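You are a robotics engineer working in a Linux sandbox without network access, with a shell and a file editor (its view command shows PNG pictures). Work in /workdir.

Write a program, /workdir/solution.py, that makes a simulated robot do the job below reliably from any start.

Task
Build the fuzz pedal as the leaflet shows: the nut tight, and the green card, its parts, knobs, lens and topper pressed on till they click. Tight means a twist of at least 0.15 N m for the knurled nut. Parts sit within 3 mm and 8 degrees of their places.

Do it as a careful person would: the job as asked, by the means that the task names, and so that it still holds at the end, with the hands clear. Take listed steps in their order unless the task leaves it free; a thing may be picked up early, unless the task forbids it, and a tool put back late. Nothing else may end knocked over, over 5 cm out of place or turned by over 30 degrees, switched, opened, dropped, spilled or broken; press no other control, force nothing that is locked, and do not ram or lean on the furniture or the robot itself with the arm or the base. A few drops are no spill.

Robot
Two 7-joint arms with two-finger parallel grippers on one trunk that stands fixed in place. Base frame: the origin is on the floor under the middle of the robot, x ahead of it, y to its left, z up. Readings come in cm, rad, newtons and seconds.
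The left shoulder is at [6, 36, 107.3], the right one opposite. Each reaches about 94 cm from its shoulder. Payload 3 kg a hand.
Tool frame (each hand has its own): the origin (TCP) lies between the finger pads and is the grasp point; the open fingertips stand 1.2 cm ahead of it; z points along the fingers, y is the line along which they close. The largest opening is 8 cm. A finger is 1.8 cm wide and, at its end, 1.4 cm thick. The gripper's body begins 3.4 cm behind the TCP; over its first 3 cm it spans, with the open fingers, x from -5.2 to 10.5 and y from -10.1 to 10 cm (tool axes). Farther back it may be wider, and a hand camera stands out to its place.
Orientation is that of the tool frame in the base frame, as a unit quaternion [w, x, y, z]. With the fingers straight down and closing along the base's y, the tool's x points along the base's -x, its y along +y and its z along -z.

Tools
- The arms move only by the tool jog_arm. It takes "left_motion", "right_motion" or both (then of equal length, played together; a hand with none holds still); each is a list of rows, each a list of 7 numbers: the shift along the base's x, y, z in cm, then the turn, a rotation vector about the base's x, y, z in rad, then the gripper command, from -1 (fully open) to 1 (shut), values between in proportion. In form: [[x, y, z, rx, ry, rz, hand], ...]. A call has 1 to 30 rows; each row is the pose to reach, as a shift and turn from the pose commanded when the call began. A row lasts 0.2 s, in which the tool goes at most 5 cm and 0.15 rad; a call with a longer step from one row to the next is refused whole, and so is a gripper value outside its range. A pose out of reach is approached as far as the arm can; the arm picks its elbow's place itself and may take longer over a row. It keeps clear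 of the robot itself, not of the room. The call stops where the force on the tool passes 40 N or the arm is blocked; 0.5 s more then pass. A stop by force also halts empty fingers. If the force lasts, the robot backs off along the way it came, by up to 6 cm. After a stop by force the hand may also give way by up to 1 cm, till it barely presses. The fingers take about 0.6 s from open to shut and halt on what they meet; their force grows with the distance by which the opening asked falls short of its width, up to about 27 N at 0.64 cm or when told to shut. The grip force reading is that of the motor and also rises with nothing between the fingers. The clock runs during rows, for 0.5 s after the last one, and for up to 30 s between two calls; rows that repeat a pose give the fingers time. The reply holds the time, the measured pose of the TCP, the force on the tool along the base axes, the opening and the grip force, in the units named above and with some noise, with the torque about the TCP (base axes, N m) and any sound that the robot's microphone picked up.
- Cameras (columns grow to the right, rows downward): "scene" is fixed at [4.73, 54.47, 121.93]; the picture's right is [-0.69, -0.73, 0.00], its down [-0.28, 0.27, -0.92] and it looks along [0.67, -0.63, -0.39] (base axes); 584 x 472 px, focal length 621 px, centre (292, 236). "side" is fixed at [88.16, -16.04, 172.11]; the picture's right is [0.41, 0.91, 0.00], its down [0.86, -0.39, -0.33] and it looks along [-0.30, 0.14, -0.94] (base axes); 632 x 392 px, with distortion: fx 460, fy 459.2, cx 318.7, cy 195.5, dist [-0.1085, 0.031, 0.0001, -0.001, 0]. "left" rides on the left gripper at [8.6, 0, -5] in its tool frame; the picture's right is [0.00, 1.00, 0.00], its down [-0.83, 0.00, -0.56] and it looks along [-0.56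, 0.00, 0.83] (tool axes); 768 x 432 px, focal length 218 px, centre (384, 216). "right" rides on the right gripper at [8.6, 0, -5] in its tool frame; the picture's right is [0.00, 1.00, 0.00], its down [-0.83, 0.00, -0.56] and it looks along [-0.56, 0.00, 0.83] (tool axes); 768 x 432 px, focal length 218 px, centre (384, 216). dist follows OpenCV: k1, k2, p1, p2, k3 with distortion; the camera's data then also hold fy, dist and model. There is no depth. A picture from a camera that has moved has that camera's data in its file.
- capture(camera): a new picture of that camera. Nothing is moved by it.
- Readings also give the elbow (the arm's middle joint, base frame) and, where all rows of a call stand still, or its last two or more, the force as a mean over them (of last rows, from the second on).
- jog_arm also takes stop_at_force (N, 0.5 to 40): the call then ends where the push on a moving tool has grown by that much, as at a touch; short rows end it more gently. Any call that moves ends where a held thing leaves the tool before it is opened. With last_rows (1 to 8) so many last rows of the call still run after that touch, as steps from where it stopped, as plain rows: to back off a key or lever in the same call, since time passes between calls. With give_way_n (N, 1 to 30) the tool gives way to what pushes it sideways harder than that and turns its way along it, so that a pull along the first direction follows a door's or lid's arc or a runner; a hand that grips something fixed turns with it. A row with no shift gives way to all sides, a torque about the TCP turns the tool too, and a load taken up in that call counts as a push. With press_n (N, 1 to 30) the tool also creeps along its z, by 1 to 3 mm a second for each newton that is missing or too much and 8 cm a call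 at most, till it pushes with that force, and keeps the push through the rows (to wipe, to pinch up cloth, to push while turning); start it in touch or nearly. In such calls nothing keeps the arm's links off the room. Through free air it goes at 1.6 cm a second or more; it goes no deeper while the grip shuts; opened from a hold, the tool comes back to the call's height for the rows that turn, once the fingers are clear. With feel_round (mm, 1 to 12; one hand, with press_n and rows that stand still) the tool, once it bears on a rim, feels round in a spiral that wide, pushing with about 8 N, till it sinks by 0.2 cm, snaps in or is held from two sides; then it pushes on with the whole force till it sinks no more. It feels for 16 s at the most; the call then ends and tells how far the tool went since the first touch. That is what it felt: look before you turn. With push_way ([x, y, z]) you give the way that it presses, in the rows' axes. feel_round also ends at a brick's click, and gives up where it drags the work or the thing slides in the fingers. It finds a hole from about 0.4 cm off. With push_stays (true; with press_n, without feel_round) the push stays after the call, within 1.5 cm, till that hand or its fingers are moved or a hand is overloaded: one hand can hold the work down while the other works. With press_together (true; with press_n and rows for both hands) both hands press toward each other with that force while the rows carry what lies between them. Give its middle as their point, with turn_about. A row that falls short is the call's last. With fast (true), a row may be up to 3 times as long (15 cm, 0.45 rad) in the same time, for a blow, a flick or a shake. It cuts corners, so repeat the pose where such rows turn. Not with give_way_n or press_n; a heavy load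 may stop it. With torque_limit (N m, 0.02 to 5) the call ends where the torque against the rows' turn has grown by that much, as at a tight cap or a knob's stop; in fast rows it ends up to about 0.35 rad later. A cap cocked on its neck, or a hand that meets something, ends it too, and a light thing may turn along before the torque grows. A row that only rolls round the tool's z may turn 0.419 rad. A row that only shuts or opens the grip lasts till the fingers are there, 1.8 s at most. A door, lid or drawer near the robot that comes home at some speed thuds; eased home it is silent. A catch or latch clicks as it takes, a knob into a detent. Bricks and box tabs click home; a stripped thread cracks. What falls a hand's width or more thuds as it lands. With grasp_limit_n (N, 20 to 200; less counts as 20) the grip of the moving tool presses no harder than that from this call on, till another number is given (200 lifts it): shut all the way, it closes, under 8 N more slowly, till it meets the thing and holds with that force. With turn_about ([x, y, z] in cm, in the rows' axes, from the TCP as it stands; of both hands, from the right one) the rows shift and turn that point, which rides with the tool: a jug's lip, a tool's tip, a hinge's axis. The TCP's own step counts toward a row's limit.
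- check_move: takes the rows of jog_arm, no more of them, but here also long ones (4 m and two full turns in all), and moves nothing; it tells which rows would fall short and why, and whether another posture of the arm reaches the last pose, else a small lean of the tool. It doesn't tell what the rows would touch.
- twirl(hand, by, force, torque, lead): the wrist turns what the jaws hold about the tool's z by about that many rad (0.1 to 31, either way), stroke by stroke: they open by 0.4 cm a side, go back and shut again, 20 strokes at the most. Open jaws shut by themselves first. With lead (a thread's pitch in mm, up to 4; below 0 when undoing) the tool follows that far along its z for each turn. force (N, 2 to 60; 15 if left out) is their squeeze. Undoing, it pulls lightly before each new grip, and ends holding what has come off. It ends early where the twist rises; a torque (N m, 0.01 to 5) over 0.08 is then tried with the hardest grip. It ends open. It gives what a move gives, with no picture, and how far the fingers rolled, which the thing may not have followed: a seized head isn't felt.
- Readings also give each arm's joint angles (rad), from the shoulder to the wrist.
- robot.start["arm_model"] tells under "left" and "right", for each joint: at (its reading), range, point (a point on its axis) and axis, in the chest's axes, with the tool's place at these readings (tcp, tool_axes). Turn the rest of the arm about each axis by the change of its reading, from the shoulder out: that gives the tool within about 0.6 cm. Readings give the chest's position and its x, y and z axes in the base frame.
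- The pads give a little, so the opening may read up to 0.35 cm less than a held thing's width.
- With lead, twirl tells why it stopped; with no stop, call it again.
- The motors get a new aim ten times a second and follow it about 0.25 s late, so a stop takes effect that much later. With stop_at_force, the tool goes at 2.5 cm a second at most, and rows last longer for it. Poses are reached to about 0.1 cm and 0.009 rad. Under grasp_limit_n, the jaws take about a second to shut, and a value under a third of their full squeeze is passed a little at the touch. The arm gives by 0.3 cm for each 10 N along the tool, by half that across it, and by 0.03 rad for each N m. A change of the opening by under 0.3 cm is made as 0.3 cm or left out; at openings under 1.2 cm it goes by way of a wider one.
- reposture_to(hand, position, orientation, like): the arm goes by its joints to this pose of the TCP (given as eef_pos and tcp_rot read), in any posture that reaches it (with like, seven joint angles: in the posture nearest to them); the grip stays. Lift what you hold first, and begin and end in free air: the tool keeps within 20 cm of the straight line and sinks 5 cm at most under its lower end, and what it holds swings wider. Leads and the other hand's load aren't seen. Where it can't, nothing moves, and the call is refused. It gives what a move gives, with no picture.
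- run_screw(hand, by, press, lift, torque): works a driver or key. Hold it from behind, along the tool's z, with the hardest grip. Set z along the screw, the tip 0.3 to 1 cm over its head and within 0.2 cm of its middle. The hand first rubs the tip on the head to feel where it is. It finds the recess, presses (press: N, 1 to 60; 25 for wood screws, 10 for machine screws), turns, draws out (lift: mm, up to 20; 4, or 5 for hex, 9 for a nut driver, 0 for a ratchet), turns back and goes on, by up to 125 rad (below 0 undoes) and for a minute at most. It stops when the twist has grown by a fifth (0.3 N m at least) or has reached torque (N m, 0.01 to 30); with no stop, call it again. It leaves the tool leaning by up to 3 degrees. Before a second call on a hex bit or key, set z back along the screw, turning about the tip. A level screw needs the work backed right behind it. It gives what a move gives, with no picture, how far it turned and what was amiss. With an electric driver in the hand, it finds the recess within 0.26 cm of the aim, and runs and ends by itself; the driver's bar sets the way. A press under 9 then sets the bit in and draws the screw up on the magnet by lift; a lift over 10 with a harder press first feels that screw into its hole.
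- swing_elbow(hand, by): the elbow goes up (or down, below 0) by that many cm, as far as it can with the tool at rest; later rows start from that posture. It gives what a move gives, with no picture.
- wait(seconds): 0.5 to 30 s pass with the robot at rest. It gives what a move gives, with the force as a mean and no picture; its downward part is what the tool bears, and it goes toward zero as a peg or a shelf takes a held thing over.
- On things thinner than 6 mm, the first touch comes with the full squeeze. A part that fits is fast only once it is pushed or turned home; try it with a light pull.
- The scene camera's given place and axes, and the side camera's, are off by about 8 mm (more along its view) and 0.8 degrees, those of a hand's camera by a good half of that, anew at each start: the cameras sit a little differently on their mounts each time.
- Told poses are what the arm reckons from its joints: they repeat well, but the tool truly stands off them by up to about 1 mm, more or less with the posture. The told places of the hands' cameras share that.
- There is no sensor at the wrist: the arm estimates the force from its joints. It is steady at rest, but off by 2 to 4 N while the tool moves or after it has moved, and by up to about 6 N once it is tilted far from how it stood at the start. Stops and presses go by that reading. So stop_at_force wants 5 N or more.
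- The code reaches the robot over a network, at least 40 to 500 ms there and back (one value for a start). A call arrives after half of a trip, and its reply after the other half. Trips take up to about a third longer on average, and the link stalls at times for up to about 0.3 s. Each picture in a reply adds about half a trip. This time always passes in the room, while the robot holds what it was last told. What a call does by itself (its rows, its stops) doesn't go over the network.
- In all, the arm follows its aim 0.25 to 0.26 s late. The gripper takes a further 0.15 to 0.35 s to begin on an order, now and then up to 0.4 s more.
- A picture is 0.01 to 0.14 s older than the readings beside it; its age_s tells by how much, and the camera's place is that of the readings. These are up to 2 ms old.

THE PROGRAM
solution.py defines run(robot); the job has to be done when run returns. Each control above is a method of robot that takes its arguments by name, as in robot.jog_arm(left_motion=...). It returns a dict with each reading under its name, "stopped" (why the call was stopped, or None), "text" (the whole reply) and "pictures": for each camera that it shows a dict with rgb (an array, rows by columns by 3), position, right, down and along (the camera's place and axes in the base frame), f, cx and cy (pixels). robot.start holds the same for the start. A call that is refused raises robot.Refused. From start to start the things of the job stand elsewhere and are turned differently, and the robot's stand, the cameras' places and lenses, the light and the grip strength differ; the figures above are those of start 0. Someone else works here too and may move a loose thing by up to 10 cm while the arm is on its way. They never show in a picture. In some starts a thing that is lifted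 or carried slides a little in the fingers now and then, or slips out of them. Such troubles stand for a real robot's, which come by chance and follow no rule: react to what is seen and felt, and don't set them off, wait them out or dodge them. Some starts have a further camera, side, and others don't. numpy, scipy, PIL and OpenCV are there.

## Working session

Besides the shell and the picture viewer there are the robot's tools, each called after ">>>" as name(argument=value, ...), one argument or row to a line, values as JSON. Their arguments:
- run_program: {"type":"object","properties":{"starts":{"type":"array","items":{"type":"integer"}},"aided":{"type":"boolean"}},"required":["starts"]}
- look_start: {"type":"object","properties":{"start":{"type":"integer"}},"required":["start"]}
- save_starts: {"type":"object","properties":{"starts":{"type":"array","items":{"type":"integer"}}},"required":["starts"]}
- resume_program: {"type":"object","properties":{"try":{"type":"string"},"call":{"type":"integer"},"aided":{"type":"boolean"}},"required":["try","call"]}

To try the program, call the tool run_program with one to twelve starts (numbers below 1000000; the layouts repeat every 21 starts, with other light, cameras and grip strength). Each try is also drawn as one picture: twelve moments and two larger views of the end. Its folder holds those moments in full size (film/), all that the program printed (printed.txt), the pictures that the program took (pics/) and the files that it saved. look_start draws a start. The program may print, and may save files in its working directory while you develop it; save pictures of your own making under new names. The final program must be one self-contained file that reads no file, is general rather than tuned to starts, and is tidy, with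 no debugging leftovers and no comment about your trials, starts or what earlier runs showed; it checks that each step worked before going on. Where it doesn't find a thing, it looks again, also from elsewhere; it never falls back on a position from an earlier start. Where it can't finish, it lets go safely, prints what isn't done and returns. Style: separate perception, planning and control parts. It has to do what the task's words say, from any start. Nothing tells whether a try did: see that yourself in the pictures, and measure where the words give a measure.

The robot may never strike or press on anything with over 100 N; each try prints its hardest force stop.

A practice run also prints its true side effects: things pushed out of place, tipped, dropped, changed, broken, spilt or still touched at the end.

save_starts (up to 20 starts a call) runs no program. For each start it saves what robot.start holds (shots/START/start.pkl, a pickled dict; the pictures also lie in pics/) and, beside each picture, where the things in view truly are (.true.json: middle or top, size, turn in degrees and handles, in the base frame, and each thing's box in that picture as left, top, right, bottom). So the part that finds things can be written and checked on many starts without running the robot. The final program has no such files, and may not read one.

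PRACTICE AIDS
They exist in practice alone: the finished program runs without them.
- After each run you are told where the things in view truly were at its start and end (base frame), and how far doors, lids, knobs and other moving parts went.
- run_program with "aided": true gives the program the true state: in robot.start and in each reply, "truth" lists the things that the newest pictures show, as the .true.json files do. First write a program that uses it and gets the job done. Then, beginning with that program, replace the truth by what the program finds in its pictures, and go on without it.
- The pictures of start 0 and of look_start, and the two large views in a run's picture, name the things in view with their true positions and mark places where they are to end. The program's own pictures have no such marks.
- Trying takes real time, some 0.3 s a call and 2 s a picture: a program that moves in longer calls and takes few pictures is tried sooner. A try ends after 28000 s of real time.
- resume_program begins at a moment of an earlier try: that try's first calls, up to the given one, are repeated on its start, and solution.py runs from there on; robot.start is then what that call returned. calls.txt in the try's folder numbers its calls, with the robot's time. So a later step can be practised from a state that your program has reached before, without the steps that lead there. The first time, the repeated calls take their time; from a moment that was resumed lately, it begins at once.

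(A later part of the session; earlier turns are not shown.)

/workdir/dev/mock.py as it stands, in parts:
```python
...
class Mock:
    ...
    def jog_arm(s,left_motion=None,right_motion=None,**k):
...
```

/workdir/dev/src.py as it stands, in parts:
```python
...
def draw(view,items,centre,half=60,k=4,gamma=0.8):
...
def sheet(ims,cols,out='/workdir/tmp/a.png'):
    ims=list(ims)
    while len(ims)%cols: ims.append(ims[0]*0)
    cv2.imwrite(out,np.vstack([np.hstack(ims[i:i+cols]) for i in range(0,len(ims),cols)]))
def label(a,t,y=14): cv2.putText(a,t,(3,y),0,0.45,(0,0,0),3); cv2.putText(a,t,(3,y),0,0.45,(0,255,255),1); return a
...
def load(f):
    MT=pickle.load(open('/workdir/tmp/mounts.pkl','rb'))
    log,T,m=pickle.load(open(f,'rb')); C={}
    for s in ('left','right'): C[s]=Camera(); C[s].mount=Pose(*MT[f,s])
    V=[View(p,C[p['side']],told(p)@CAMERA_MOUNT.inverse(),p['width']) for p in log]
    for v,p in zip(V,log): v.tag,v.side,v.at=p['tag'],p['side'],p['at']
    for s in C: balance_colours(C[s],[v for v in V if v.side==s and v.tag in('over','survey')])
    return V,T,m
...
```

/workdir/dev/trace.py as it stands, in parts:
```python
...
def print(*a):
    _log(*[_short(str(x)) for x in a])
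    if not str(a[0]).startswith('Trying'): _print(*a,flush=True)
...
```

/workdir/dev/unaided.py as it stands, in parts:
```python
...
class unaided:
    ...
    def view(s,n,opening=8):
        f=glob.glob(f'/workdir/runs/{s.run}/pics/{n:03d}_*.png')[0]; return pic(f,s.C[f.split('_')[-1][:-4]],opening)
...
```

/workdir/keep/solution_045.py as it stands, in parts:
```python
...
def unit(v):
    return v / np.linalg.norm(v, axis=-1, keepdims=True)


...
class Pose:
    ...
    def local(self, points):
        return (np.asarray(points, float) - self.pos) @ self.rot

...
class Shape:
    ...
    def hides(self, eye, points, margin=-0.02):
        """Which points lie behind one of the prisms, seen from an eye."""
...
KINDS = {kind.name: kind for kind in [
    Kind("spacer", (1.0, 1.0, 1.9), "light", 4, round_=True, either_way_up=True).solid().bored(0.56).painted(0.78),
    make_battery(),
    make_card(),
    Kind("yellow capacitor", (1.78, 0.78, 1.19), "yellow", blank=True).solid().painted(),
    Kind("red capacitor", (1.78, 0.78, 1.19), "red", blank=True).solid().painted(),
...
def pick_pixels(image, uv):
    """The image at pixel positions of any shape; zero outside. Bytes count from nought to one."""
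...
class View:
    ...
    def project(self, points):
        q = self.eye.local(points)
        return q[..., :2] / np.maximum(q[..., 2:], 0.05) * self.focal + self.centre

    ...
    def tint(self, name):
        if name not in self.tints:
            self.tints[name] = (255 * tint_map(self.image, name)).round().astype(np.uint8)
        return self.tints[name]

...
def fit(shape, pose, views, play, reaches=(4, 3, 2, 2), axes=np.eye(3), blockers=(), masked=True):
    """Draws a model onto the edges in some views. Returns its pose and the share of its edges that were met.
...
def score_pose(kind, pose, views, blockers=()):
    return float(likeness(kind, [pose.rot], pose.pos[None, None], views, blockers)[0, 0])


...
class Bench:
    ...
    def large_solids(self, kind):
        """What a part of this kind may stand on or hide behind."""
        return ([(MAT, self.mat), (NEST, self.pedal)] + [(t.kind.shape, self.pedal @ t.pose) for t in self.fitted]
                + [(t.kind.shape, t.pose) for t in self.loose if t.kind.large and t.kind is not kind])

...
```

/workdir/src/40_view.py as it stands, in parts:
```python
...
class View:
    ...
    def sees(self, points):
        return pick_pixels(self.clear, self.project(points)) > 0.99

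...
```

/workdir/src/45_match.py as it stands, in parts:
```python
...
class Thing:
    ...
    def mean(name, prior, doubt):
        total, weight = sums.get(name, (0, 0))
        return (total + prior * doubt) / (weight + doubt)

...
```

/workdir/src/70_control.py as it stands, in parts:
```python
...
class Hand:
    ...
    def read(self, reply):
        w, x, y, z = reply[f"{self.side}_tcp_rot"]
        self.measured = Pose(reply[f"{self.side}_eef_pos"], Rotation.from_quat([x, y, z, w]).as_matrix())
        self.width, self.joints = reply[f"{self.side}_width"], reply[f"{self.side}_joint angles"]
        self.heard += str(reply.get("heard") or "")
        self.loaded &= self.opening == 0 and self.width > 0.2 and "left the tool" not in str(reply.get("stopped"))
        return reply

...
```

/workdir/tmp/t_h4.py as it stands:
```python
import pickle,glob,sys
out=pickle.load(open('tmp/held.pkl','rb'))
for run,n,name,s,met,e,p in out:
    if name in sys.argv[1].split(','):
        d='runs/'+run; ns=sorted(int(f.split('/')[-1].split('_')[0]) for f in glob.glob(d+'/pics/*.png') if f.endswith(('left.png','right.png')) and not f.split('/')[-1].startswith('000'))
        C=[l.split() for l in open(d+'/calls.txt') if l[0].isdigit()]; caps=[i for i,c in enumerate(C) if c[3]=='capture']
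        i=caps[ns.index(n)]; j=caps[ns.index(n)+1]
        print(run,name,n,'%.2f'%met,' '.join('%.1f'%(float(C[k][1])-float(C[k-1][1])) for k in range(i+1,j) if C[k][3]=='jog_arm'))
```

```bash
cd /workdir; cat > dev/ends2.py <<'EOF'
# python3 dev/ends2.py 045 [starts]: for each run the pedal from a hand picture before the card, before the cover, and at the end
exec(open('/workdir/dev/unaided.py').read())
import json
ims=[]
for d in sorted(glob.glob(f'/workdir/runs/{sys.argv[1]}_start*'),key=lambda d:int(d.split('start')[1])):
    s=d.split('start')[1]
    if len(sys.argv)>2 and s not in sys.argv[2].split(','): continue
    U=unaided(d.split('/')[-1],False); P=U.bench.pedal
    fs=sorted([f for f in glob.glob(d+'/pics/*.png') if f.endswith(('left.png','right.png'))],key=lambda f:int(f.split('/')[-1].split('_')[0]))
    v=U.view(int(fs[-1].split('/')[-1].split('_')[0])); w=U.view(int(fs[-2].split('/')[-1].split('_')[0]))
    c=P([-2.5,0,5]); v=max((v,w),key=lambda v:v.sees(P(np.array([[x,0,5.5] for x in np.linspace(-5.5,5,12)]))).mean())
    ims.append(label(cv2.resize(draw(v,[],c,half=125,k=1),(250,250)),s))
sheet(ims,4)
EOF
python3 dev/ends2.py 045; cat dev/path.py dev/pics.py
```

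```text
import glob,json,sys,numpy as np
run='/workdir/runs/'+sys.argv[1]; a,b=map(int,sys.argv[2:4])
calls=[l.split() for l in open(run+'/calls.txt')]
caps=[c for c in calls if c[3]=='capture']
fs=sorted([f for f in glob.glob(run+'/pics/*.json') if f.endswith(('left.json','right.json')) and not f.split('/')[-1].startswith('000')],key=lambda f:int(f.split('/')[-1].split('_')[0]))
print(len(caps),len(fs))
for c,f in zip(caps,fs):
    if a<=int(c[0])<=b:
        p=json.load(open(f)); al=np.array(p['along']); pos=np.array(p['position']); hit=pos+al*(76-pos[2])/al[2]
        print(c[0],c[1],f.split('/')[-1][:-5],pos.round(1).tolist(),'->',hit[:2].round(1).tolist())
import sys,cv2,numpy as np,glob
run='/workdir/runs/'+sys.argv[1]; ims=[]
for n in sys.argv[2:]:
    f=[f for f in glob.glob(f'{run}/pics/{int(n):03d}_*.png')][0]; a=cv2.imread(f)[::-1,::-1].copy()
    cv2.putText(a,f.split('/')[-1],(4,16),0,0.6,(0,255,255),2); ims.append(a)
while len(ims)%2: ims.append(ims[0]*0)
cv2.imwrite('/workdir/tmp/a.png',np.vstack([np.hstack(ims[i:i+2]) for i in range(0,len(ims),2)]))
```

View /workdir/tmp/a.png

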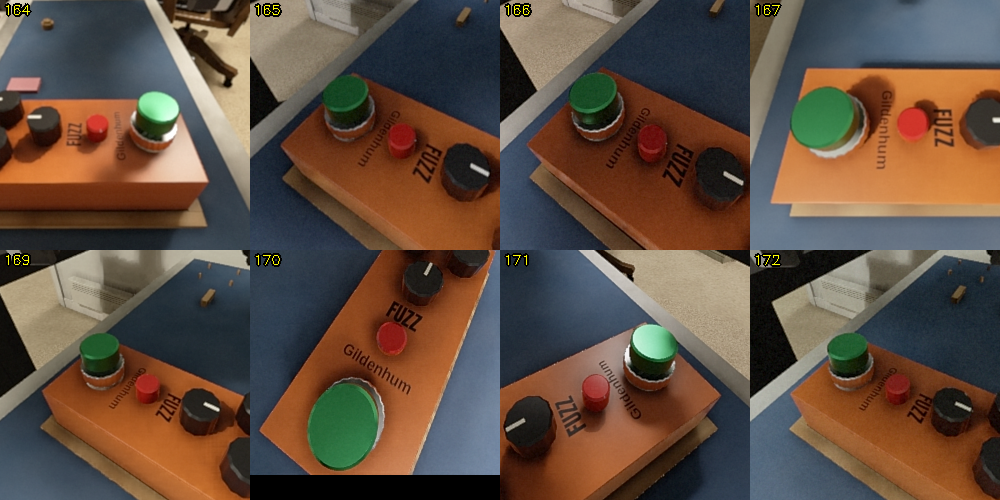

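```bash
cd /workdir && python3 dev/t_held.py 045 >/dev/null; python3 - <<'EOF'
import pickle
out=pickle.load(open('tmp/held.pkl','rb'))
for r in sorted({o[0] for o in out}): print(r,' '.join(f'{o[2][:3]}{o[1]}' for o in out if o[0]==r))
EOF
python3 tmp/t_h4.py spacer | grep 172; python3 dev/path.py 045_start172 45 190
```

```text
045_start164 spa71 spa101 spa141 spa167 bat199 car226 red307 red378 yel426 chi479 cov511 was534 nut576 kno683 kno716 kno748 top777 len805
045_start165 spa72 spa129 spa156 spa189 bat223 car252 red327 yel395 chi427 cov460 was483 nut526 kno607 kno639 kno671 kno695 top735 len764
045_start166 spa72 spa109 spa137 spa175 bat203 car229 red297 yel364 yel533 chi568 cov600 was622 nut647 kno726 kno756 kno786 top821 len849
045_start167 spa72 spa143 spa174 spa202 bat230 car257 red339 yel388 chi471 cov503 was527 nut552 kno632 kno664 kno695 top724 len753
045_start169 spa69 spa99 spa133 spa165 bat193 car220 red254 yel306 yel395 chi427 was491 nut515 kno593 kno623 top683 len710
045_start170 spa102 spa130 spa160 bat188 car214 red289 yel357 chi410 cov443 was469 nut497 kno577 kno642 top700 len814
045_start171 spa70 spa105 spa134 spa164 bat199 car225 red280 yel348 yel436 chi483 cov515 was538 nut562 kno647 kno678 kno706 top751 len781
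045_start172 spa67 spa96 spa130 spa159 spa186 spa213 bat241 car268 red341 yel409 yel500 chi550 was611 nut634 kno745 kno776 kno806 top836 len863
045_start172 spacer 67 0.68 1.4 5.0 1.5 1.6 1.1 4.2
045_start172 spacer 96 0.66 1.4 5.2 1.5 1.6 1.2 5.1
045_start172 spacer 130 0.69 1.4 5.6 1.6 1.5 1.2 3.1
045_start172 spacer 159 0.77 1.4 1.1 16.9 4.5 2.9 1.6 1.6 1.3 1.2 3.8 3.7
045_start172 spacer 186 0.71 1.4 1.1 17.0 4.4 2.9 1.6 1.6 1.3 1.2 3.8 3.8
045_start172 spacer 213 0.81 1.5 5.1 1.5 1.6 1.1 2.8
135 135
47 78.6 055_right [43.6, 3.2, 87.4] -> [49.2, 6.3]
51 82.6 060_right [37.1, 1.8, 86.9] -> [44.3, 3.8]
56 94.1 067_right [51.4, -16.2, 86.7] -> [58.5, -14.3]
64 109.2 077_right [59.7, -16.0, 87.9] -> [59.7, -9.2]
68 115.2 082_right [55.4, -11.4, 88.0] -> [67.4, -18.3]
71 119.8 085_right [56.6, 13.0, 87.5] -> [62.2, 9.8]
75 126.0 090_right [56.1, 3.5, 86.9] -> [58.0, 10.7]
80 138.5 096_right [51.4, -7.7, 86.6] -> [58.4, -9.6]
88 154.8 106_right [59.8, -12.0, 88.0] -> [59.8, -5.3]
92 160.8 110_right [55.4, -7.5, 87.9] -> [67.5, -14.5]
97 171.2 116_left [66.7, -6.1, 88.1] -> [54.7, -13.0]
100 174.6 120_left [45.1, 14.9, 87.5] -> [41.9, 9.4]
104 181.3 124_left [38.0, 19.3, 87.0] -> [43.2, 14.1]
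109 193.3 130_left [42.5, -7.9, 86.8] -> [47.6, -13.1]
117 208.0 139_left [47.6, -12.3, 87.8] -> [50.8, -18.0]
121 217.9 144_right [51.0, -18.2, 87.6] -> [44.2, -6.5]
124 221.9 147_right [47.1, 24.6, 86.4] -> [42.1, 27.5]
129 231.1 153_right [39.3, 19.4, 85.8] -> [44.0, 24.2]
134 243.6 159_right [42.4, -16.0, 86.6] -> [47.5, -10.9]
148 286.4 175_right [43.7, 26.5, 86.5] -> [48.8, 23.6]
153 294.3 180_right [37.9, 21.2, 86.0] -> [43.8, 24.6]
158 307.1 186_right [41.1, -14.3, 86.7] -> [47.4, -10.6]
172 348.3 202_right [43.6, 26.4, 86.6] -> [48.7, 23.6]
177 356.3 207_right [43.1, 17.2, 86.4] -> [44.9, 24.0]
182 368.9 213_right [48.6, -18.6, 87.1] -> [48.6, -11.1]
190 382.8 222_right [48.5, -12.0, 87.8] -> [48.6, -5.3]
```

```bash
cd /workdir && python3 dev/pics.py 045_start172 159 186 213 222; sed -n 131,147p runs/045_start172/calls.txt; ls runs/045_start172 runs/045_start172/film
```

```text
131 237.4 s jog_arm
132 239.0 s jog_arm
133 243.6 s jog_arm
134 243.6 s capture
135 245.0 s jog_arm
136 246.1 s jog_arm
137 263.0 s jog_arm
138 267.5 s jog_arm
139 270.4 s jog_arm
140 272.0 s jog_arm
141 273.6 s jog_arm
142 274.9 s jog_arm
143 276.1 s jog_arm
144 279.9 s jog_arm
145 282.4 s reposture_to
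146 282.6 s check_move
147 286.3 s jog_arm
runs/045_start172:
calls.txt
film
film.png
pics
printed.txt
solution.py

runs/045_start172/film:
00_0s.png
01_36s.png
02_115s.png
03_175s.png
04_263s.png
05_426s.png
06_594s.png
07_912s.png
08_1069s.png
09_1251s.png
10_1547s.png
11_1724s.png
```

View /workdir/tmp/a.png

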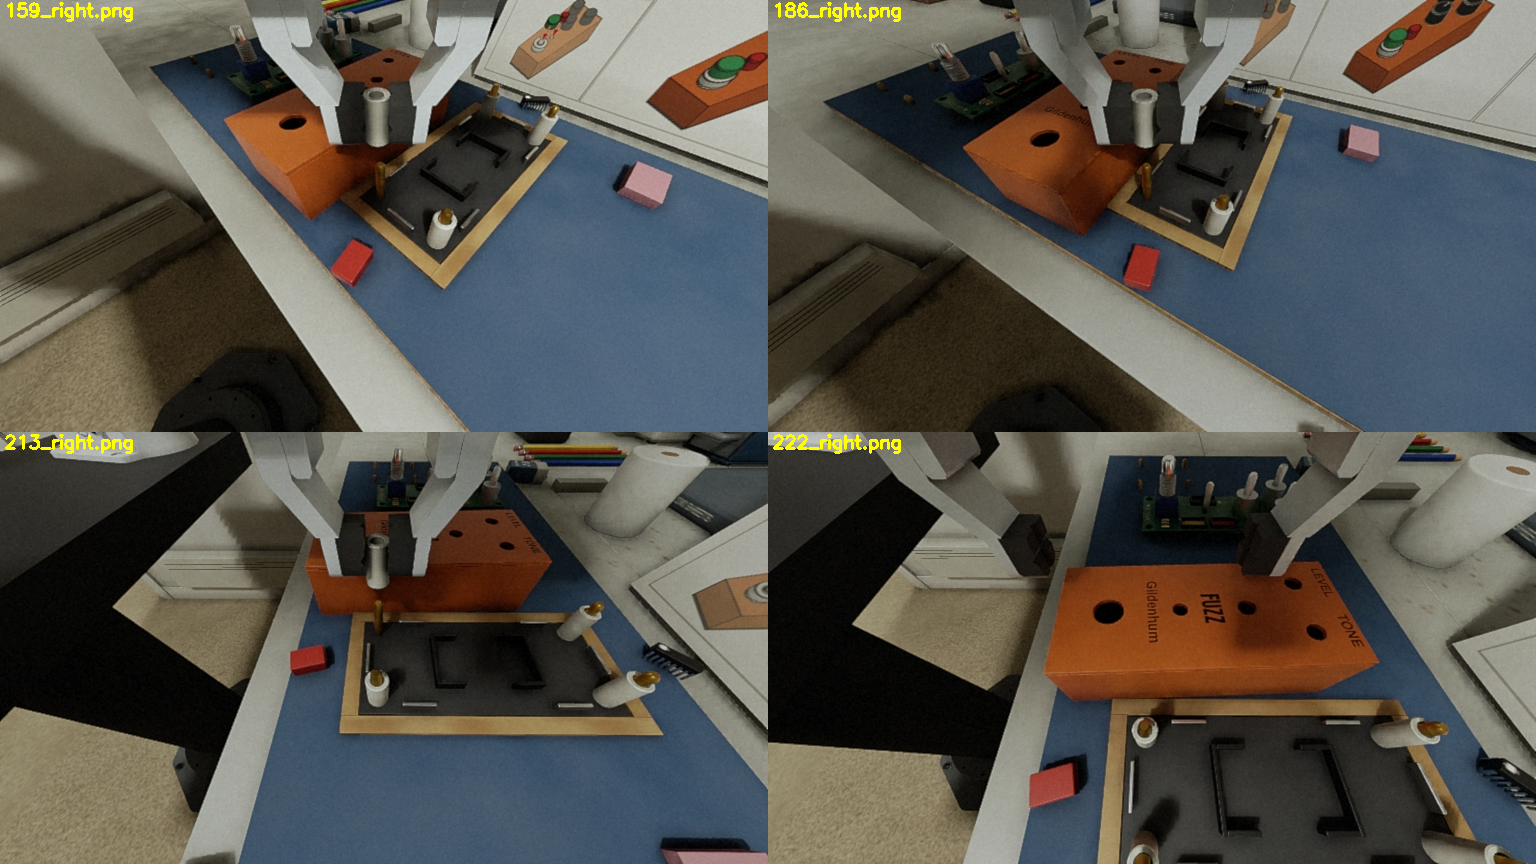

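```bash
cd /workdir && cat > solution.py <<'EOF'
import numpy as np
def show(tag,r):
    print(tag,r['time'],r['right_eef_pos'],'F',r['right_wrist_force'],'T',r['right_torque'],'q',r['right_joint angles'],'el',r['right_elbow'],str(r.get('stopped'))[:200])
def run(robot):
    show('start',robot.start)
    for k in range(4):
        rows=[[0,0,-0.12*(i+1),0,0,0,1] for i in range(8)]
        r=robot.jog_arm(right_motion=rows,stop_at_force=7); show('creep',r)
        if k==0: print(r['text'][:900])
    show('wait',robot.wait(seconds=1))
EOF
```

```text
(no output)
```

>>> resume_program(
  try="045_start172",
  call=135,
)

```text
start 172: the program ran to its end; ended at 252 s after 5 calls; force stops 0; side effects: fz spacer2 is still touched; fz cover is still touched; picture: runs/046_start172/film.png
truly, at the start (base frame, cm): pedal battery middle [67.4, 17.2, 75.9], turned -103.0 degrees; board spacer middle [44.1, 13.2, 76.9], turned 135.0 degrees; board spacer middle [45.4, 25.5, 75.9], turned -29.0 degrees; board spacer middle [45.5, 4.1, 76.9], turned 65.0 degrees; board spacer middle [58.4, 11.9, 76.9], turned -145.0 degrees; pedal cover middle [54.2, -1.2, 77.8], turned -90.0 degrees; switch washer middle [60.0, -33.5, 77.0], turned -90.0 degrees; pedal circuit card middle [54.2, 7.2, 78.8], turned -90.0 degrees; chip middle [64.5, -11.9, 76.4], turned 42.0 degrees; film capacitor middle [44.8, -12.0, 76.4], turned 105.0 degrees; film capacitor middle [42.7, -31.5, 75.4], turned 19.0 degrees; knurled nut middle [44.1, -42.8, 76.4], turned 0.0 degrees; pedal knob middle [60.1, -39.4, 76.7], turned 173.0 degrees; pedal knob middle [41.7, -21.6, 75.9], turned 99.0 degrees; pedal knob middle [53.7, -39.0, 76.7], turned -159.0 degrees; lamp lens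 middle [50.0, -42.8, 76.5], turned -170.0 degrees
truly, at the end (base frame, cm): pedal battery middle [67.4, 17.2, 75.9], turned -103.0 degrees; board spacer middle [48.6, -14.0, 77.2], turned 136.0 degrees; board spacer middle [48.5, -10.0, 80.5], turned -29.0 degrees; board spacer middle [59.8, -14.0, 77.2], turned 62.0 degrees; board spacer middle [59.8, -10.0, 77.2], turned 125.0 degrees; pedal cover middle [51.2, -5.1, 77.8], turned -88.0 degrees; switch washer middle [60.0, -33.5, 77.0], turned -90.0 degrees; pedal circuit card middle [54.2, 7.2, 78.8], turned -90.0 degrees; chip middle [64.5, -11.9, 76.4], turned 42.0 degrees; film capacitor middle [44.8, -12.0, 76.4], turned 112.0 degrees; film capacitor middle [42.7, -31.5, 75.4], turned 19.0 degrees; knurled nut middle [44.1, -42.8, 76.4], turned 0.0 degrees; pedal knob middle [60.1, -39.4, 76.7], turned 173.0 degrees; pedal knob middle [41.7, -21.6, 75.9], turned 99.0 degrees; pedal knob middle [53.7, -39.0, 76.7], turned -159.0 degrees; lamp lens middle [50.0, -42.8, 76.5], turned -170.0 degrees
start 245.0 [48.64, -9.99, 80.84] F [-1.7, -0.6, 9.9] T [-0.01, 0.16, 0.08] q [1.178, 0.443, -0.565, 2.361, 0.567, 0.459, -0.648] el [17.69, -19.3, 132.9] None
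creep 246.5 [48.67, -9.98, 80.87] F [0.8, 1.5, 3.9] T [-0.25, 0.0, 0.01] q [1.176, 0.442, -0.562, 2.363, 0.565, 0.456, -0.646] el [17.68, -19.4, 132.9] stopped in row 4 (right hand): the force on the tool changed by as much as was asked; the commanded pose now lies on the row's line, as far along as the tool got
time: 246.5
left_eef_pos: [41.93, 51.97, 101.99]
left_tcp_rot: [0.0, 0.003, 1.0, -0.001]
left_wrist_force: [0.2, -0.3, 1.0]
left_torque: [0.1, 0.12, 0.08]
left_width: 8.0
left_gripper_force: 0.2
left_joint angles: [0.375, -0.56, -0.777, 2.613, -0.456, 1.002, -0.065]
left_elbow: [-2.9, 45.72, 137.2]
right_eef_pos: [48.67, -9.98, 80.87]
right_tcp_rot: [0.002, -0.384, 0.923, 0.005]
right_wrist_force: [0.8, 1.5, 3.9]
right_torque: [-0.25, 0.0, 0.01]
right_width: 0.9
right_gripper_force: 25.7
right_joint angles: [1.176, 0.442, -0.562, 2.363, 0.565, 0.456, -0.646]
right_elbow: [17.68, -19.4, 132.9]
right joints allow a turn about the tool's z of: [3.142, -4.189]
chest position: [-0.0, 0.01, 107.31]
chest axes: [[1.0, 0.0, 0.0], [0.0, 1.0, 0.0001], [0.0, -0.0001, 1.0]]
stopped in row 4 (right hand): the force on the tool changed by as much as was asked; the commanded pose now lies on the row's 
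creep 247.8 [48.65, -9.97, 80.89] F [-0.3, 1.3, 3.7] T [-0.24, -0.07, 0.06] q [1.182, 0.442, -0.565, 2.363, 0.557, 0.454, -0.637] el [17.59, -19.4, 132.9] stopped in row 3 (right hand): the force on the tool changed by as much as was asked; the commanded pose now lies on the row's line, as far along as the tool got
creep 249.3 [48.65, -10.0, 80.88] F [-1.4, 0.0, 4.1] T [-0.16, -0.18, 0.02] q [1.173, 0.44, -0.559, 2.365, 0.562, 0.45, -0.646] el [17.7, -19.5, 132.9] stopped in row 5 (right hand): the force on the tool changed by as much as was asked; the commanded pose now lies on the row's line, as far along as the tool got
creep 250.8 [48.66, -10.01, 80.88] F [0.4, 0.9, 3.4] T [-0.28, -0.02, 0.02] q [1.169, 0.44, -0.557, 2.363, 0.56, 0.456, -0.646] el [17.7, -19.5, 132.9] stopped in row 5 (right hand): the force on the tool changed by as much as was asked; the commanded pose now lies on the row's line, as far along as the tool got
wait 252.3 [48.55, -9.98, 80.88] F [0.1, 0.8, 2.6] T [-0.09, -0.13, -0.01] q [1.183, 0.44, -0.567, 2.365, 0.545, 0.456, -0.628] el [17.59, -19.38, 132.9] None
```

```bash
cd /workdir; sed -n 424,432p runs/044_start163/calls.txt; python3 tmp/t_h4.py spacer,battery,card,"red capacitor","yellow capacitor",chip,cover,washer,nut,knob,topper,lens | awk '{for(i=5;i<=NF;i++) if ($i>9) {print; break}}'
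```

```text
424 881.6 s jog_arm
425 883.4 s jog_arm
426 887.0 s jog_arm
427 887.4 s capture
428 889.2 s jog_arm
429 890.6 s jog_arm
430 908.0 s jog_arm
431 925.0 s jog_arm
432 928.9 s jog_arm
045_start164 red capacitor 307 0.59 1.5 2.3 17.2 2.4 1.5 1.2 3.0
045_start167 yellow capacitor 388 0.50 1.5 1.1 17.9 2.1 1.6 1.2 2.9
045_start169 yellow capacitor 306 0.46 1.5 2.3 13.1 1.6 1.6 1.3 2.4
045_start171 yellow capacitor 348 0.80 1.5 2.5 17.1 2.0 1.6 1.2 2.4
045_start172 spacer 159 0.77 1.4 1.1 16.9 4.5 2.9 1.6 1.6 1.3 1.2 3.8 3.7
045_start172 spacer 186 0.71 1.4 1.1 17.0 4.4 2.9 1.6 1.6 1.3 1.2 3.8 3.8
045_start172 yellow capacitor 500 0.81 1.4 2.3 17.0 2.0 1.5 1.2 2.3
```

>>> resume_program(
  try="044_start163",
  call=428,
)

```text
start 163: the program ran to its end; ended at 899 s after 5 calls; force stops 0; side effects: fz card is still touched; fz washer is still touched; picture: runs/047_start163/film.png
truly, at the start (base frame, cm): pedal battery middle [51.3, 44.9, 75.9], turned 172.0 degrees; board spacer middle [59.3, 32.6, 76.9], turned -119.0 degrees; board spacer middle [61.4, 35.2, 75.9], turned 173.0 degrees; board spacer middle [58.7, 28.3, 76.9], turned -68.0 degrees; board spacer middle [62.0, 39.4, 75.5], turned 95.0 degrees; pedal cover middle [43.0, 18.8, 77.8], turned -94.0 degrees; switch washer middle [55.0, -13.5, 77.0], turned -90.0 degrees; pedal circuit card middle [49.2, 27.2, 78.8], turned -90.0 degrees; chip middle [58.8, 8.6, 76.4], turned -107.0 degrees; film capacitor middle [49.4, -0.5, 76.6], turned -90.0 degrees; film capacitor middle [37.8, 6.5, 75.4], turned -176.0 degrees; knurled nut middle [52.6, -18.1, 76.4], turned 71.0 degrees; pedal knob middle [42.7, -21.9, 76.7], turned 15.0 degrees; pedal knob middle [50.1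, -24.4, 76.7], turned -100.0 degrees; pedal knob middle [36.5, -10.3, 75.9], turned 92.0 degrees; lamp lens middle [38.0, -16.7, 75.5], turned -94.0 degrees
truly, at the end (base frame, cm): pedal battery middle [49.3, 7.9, 77.2], turned -90.0 degrees; board spacer middle [54.8, 9.9, 77.3], turned -97.0 degrees; board spacer middle [43.7, 5.9, 77.3], turned 173.0 degrees; board spacer middle [54.9, 5.9, 77.3], turned -68.0 degrees; board spacer middle [43.7, 9.9, 77.3], turned 85.0 degrees; pedal cover middle [49.2, 7.9, 78.2], turned -89.0 degrees; switch washer middle [44.7, 8.5, 82.1], turned -162.0 degrees; pedal circuit card middle [49.3, 7.9, 80.2], turned -90.0 degrees; chip middle [48.3, 9.4, 78.9], turned -90.0 degrees; film capacitor middle [49.6, 6.2, 79.0], turned -90.0 degrees; film capacitor middle [47.2, 6.2, 79.0], turned -90.0 degrees; knurled nut middle [52.6, -18.1, 76.4], turned 71.0 degrees; pedal knob middle [42.7, -21.9, 76.7], turned 15.0 degrees; pedal knob middle [50.1, -24.4, 76.7], turned -100.0 degrees; pedal knob middle [36.5, -10.3, 75.9], turned 92.0 degrees; lamp lens middle [38.0, -16.7, 75.5], turned -94.0 degrees
start 889.2 [44.91, 8.1, 83.62] F [-1.7, 3.9, 2.7] T [-0.03, 0.0, 0.1] q [1.145, 0.497, -0.295, 2.07, 0.244, 0.609, 0.421] el [17.3, -16.9, 131.3] None
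creep 891.0 [44.85, 8.39, 83.53] F [-1.2, 2.8, 0.2] T [0.02, 0.12, 0.14] q [1.143, 0.501, -0.29, 2.066, 0.248, 0.6, 0.421] el [17.32, -16.81, 131.21] stopped in row 5 (right hand): the force on the tool changed by as much as was asked; the commanded pose now lies on the row's line, as far along as the tool got
time: 891.0
left_eef_pos: [41.98, 51.97, 102.02]
left_tcp_rot: [-0.001, 0.002, 1.0, 0.0]
left_wrist_force: [-1.2, 0.2, 0.1]
left_torque: [-0.07, 0.1, 0.11]
left_width: 7.99
left_gripper_force: 0.1
left_joint angles: [-0.035, -0.435, -0.38, 2.627, -0.195, 0.932, -0.267]
left_elbow: [-0.39, 38.79, 139.2]
right_eef_pos: [44.85, 8.39, 83.53]
right_tcp_rot: [0.001, -0.131, 0.991, 0.002]
right_wrist_force: [-1.2, 2.8, 0.2]
right_torque: [0.02, 0.12, 0.14]
right_width: 0.29
right_gripper_force: 27.8
right_joint angles: [1.143, 0.501, -0.29, 2.066, 0.248, 0.6, 0.421]
right_elbow: [17.32, -16.81, 131.21]
right joints allow a turn about the tool's z of: [2.094, -4.887]
chest position: [-0.0, -0.0, 107.3]
chest axes: [[1.0, 0.0, 0.0], [0.0, 1.0, 0.0], [0.0, 0.0, 1.0]]
stopped in row 5 (right hand): the force on the tool changed by as much as was asked; the commanded pose now lies on the row's line,
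creep 893.2 [44.83, 8.49, 83.25] F [-0.8, 3.3, 1.4] T [-0.18, -0.1, 0.26] q [1.14, 0.506, -0.283, 2.066, 0.251, 0.59, 0.415] el [17.41, -16.69, 131.09] stopped in row 7 (right hand): the force on the tool changed by as much as was asked; the commanded pose now lies on the row's line, as far along as the tool got
creep 894.9 [44.85, 8.49, 83.25] F [-0.8, 4.1, 1.9] T [-0.1, 0.23, 0.2] q [1.136, 0.508, -0.281, 2.065, 0.251, 0.593, 0.414] el [17.41, -16.69, 131.09] stopped in row 5 (right hand): the force on the tool changed by as much as was asked; the commanded pose now lies on the row's line, as far along as the tool got
creep 896.6 [44.85, 8.47, 83.26] F [-1.1, 4.2, 1.8] T [-0.1, 0.21, 0.1] q [1.134, 0.506, -0.278, 2.068, 0.251, 0.588, 0.41] el [17.5, -16.8, 131.1] stopped in row 5 (right hand): the force on the tool changed by as much as was asked; the commanded pose now lies on the row's line, as far along as the tool got
wait 898.4 [44.88, 8.42, 83.3] F [-2.5, 4.2, 2.2] T [-0.08, 0.09, 0.08] q [1.134, 0.506, -0.279, 2.063, 0.251, 0.599, 0.417] el [17.5, -16.8, 131.1] None
```

```bash
cd /workdir && cp keep/solution_045.py solution.py; cat > dev/t_moved.py <<'EOF'
# how the card and cover, at their survey poses, match the later pictures (till they are picked up)
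exec(open('/workdir/dev/unaided.py').read())
import json
held=pickle.load(open('/workdir/tmp/held_all.pkl','rb')); out=[]
for run in sorted({o[0] for o in held}):
    U=unaided(run,False); d='/workdir/runs/'+run
    ns=sorted(int(f.split('/')[-1].split('_')[0]) for f in glob.glob(d+'/pics/*.png') if f.endswith(('left.png','right.png')) and not f.split('/')[-1].startswith('000'))[14:]
    H={o[1]:o[2] for o in held if o[0]==run}
    ends={'card':max(n for n,k in H.items() if k=='battery'),'cover':max(n for n,k in H.items() if k=='chip')}
    for n in ns:
        if n>ends['cover']: break
        v=U.view(n,KINDS[H[n]].size[1] if n in H else 8)
        for t in U.bench.loose:
            if n>ends[t.kind.name]: continue
            pts=t.pose(t.kind.skin); frac=v.sees(pts).mean(); dist=np.linalg.norm(v.eye.pos-t.pose.pos)
            if frac<0.3 or dist>45: continue
            B=U.bench.large_solids(t.kind)
            pose,met=fit(t.kind.shape,t.pose,[v],(0.15,0.15,0.05,3,3,5),blockers=B)
            pr=t.kind.probes[t.kind.tint]; sp,nr=t.pose(pr[:,:3]),pr[:,3:]@t.pose.rot.T
            ok=v.sees(sp)&((unit(v.eye.pos-sp)*nr).sum(1)>0.3)
            for sh,po in B: ok&=~sh.hides(po.local(v.eye.pos),po.local(sp),-0.12)
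            col=pick_pixels(v.tint(t.kind.tint),v.project(sp))[ok].mean() if ok.any() else np.nan
            out.append((run,n,t.kind.name,frac,dist,met,score_pose(t.kind,pose,[v],B),col,ok.sum(),t.score))
pickle.dump(out,open('/workdir/tmp/moved.pkl','wb'))
EOF
python3 dev/t_held.py 043 044 045 >/dev/null; cp tmp/held.pkl tmp/held_all.pkl; time python3 dev/t_moved.py; python3 - <<'EOF'
import pickle,numpy as np
o=pickle.load(open('tmp/moved.pkl','rb'))
for run in sorted({x[0] for x in o}):
    for k in('card','cover'):
        a=[x for x in o if x[0]==run and x[2]==k and x[3]>0.5 and x[4]<30]
        bad=[x for x in a if x[5]<0.4 and x[6]<0.1]
        print(run[-3:],k,len(a),'min met %.2f score %.2f'%(min(x[5] for x in a),min(x[6] for x in a)) if a else '',len(bad),' '.join(f'{x[1]}:{x[5]:.2f}/{x[6]:.2f}/{x[7]:.1f}' for x in bad[:5]))
EOF
```

```text
150 card 9 min met 0.51 score -0.22 0 
150 cover 23 min met 0.64 score 0.19 0 
151 card 11 min met 0.42 score -0.26 0 
151 cover 34 min met 0.37 score -0.23 1 392:0.37/-0.23/0.2
152 card 10 min met 0.56 score -0.08 0 
152 cover 28 min met 0.29 score -0.21 1 308:0.29/-0.21/0.2
153 card 11 min met 0.38 score -0.22 1 162:0.38/-0.22/0.0
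153 cover 27 min met 0.50 score -0.14 0 
154 card 16 min met 0.49 score -0.13 0 
154 cover 24 min met 0.62 score -0.06 0 
155 card 16 min met 0.29 score -0.19 1 96:0.29/-0.17/0.1
155 cover 49 min met 0.28 score -0.33 2 408:0.31/-0.12/0.6 505:0.28/-0.33/0.1
168 card 11 min met 0.54 score -0.21 0 
168 cover 27 min met 0.61 score -0.02 0 
180 card 14 min met 0.48 score -0.03 0 
180 cover 51 min met 0.37 score -0.28 1 661:0.37/-0.28/0.2
156 card 13 min met 0.56 score -0.08 0 
156 cover 24 min met 0.60 score 0.01 0 
158 card 15 min met 0.41 score -0.23 0 
158 cover 29 min met 0.42 score -0.17 0 
160 card 14 min met 0.49 score -0.10 0 
160 cover 25 min met 0.16 score -0.17 0 
161 card 10 min met 0.34 score -0.27 1 160:0.34/-0.27/0.2
161 cover 31 min met 0.46 score -0.15 0 
162 card 12 min met 0.46 score -0.09 0 
162 cover 32 min met 0.60 score 0.02 0 
163 card 13 min met 0.51 score -0.04 0 
163 cover 13 min met 0.64 score 0.52 0 
175 card 10 min met 0.49 score -0.18 0 
175 cover 30 min met 0.56 score -0.09 0 
176 card 19 min met 0.32 score -0.14 1 97:0.32/-0.14/0.1
176 cover 42 min met 0.61 score 0.02 0 
164 card 14 min met 0.45 score -0.23 0 
164 cover 27 min met 0.34 score -0.13 1 339:0.34/-0.13/0.4
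165 card 17 min met 0.39 score -0.28 1 123:0.39/0.06/0.6
165 cover 28 min met 0.59 score -0.07 0 
166 card 12 min met 0.56 score -0.18 0 
166 cover 44 min met 0.57 score -0.03 0 
167 card 22 min met 0.35 score -0.34 1 224:0.35/-0.12/0.2
167 cover 37 min met 0.47 score -0.28 0 
169 card 12 min met 0.59 score 0.09 0 
169 cover 35 min met 0.04 score -0.50 35 55:0.14/-0.27/0.3 62:0.04/-0.37/0.5 69:0.17/-0.31/0.5 78:0.10/-0.50/0.4 93:0.24/-0.15/0.6
170 card 10 min met 0.45 score -0.04 0 
170 cover 22 min met 0.58 score -0.24 0 
171 card 10 min met 0.57 score -0.11 0 
171 cover 25 min met 0.57 score -0.18 0 
172 card 13 min met 0.49 score -0.07 0 
172 cover 34 min met 0.08 score -0.52 34 55:0.09/-0.46/0.4 60:0.12/-0.48/0.3 67:0.10/-0.27/0.6 77:0.13/-0.30/0.4 85:0.12/-0.38/0.3
real	1m39.344s
user	1m26.078s
sys	0m11.443s
```

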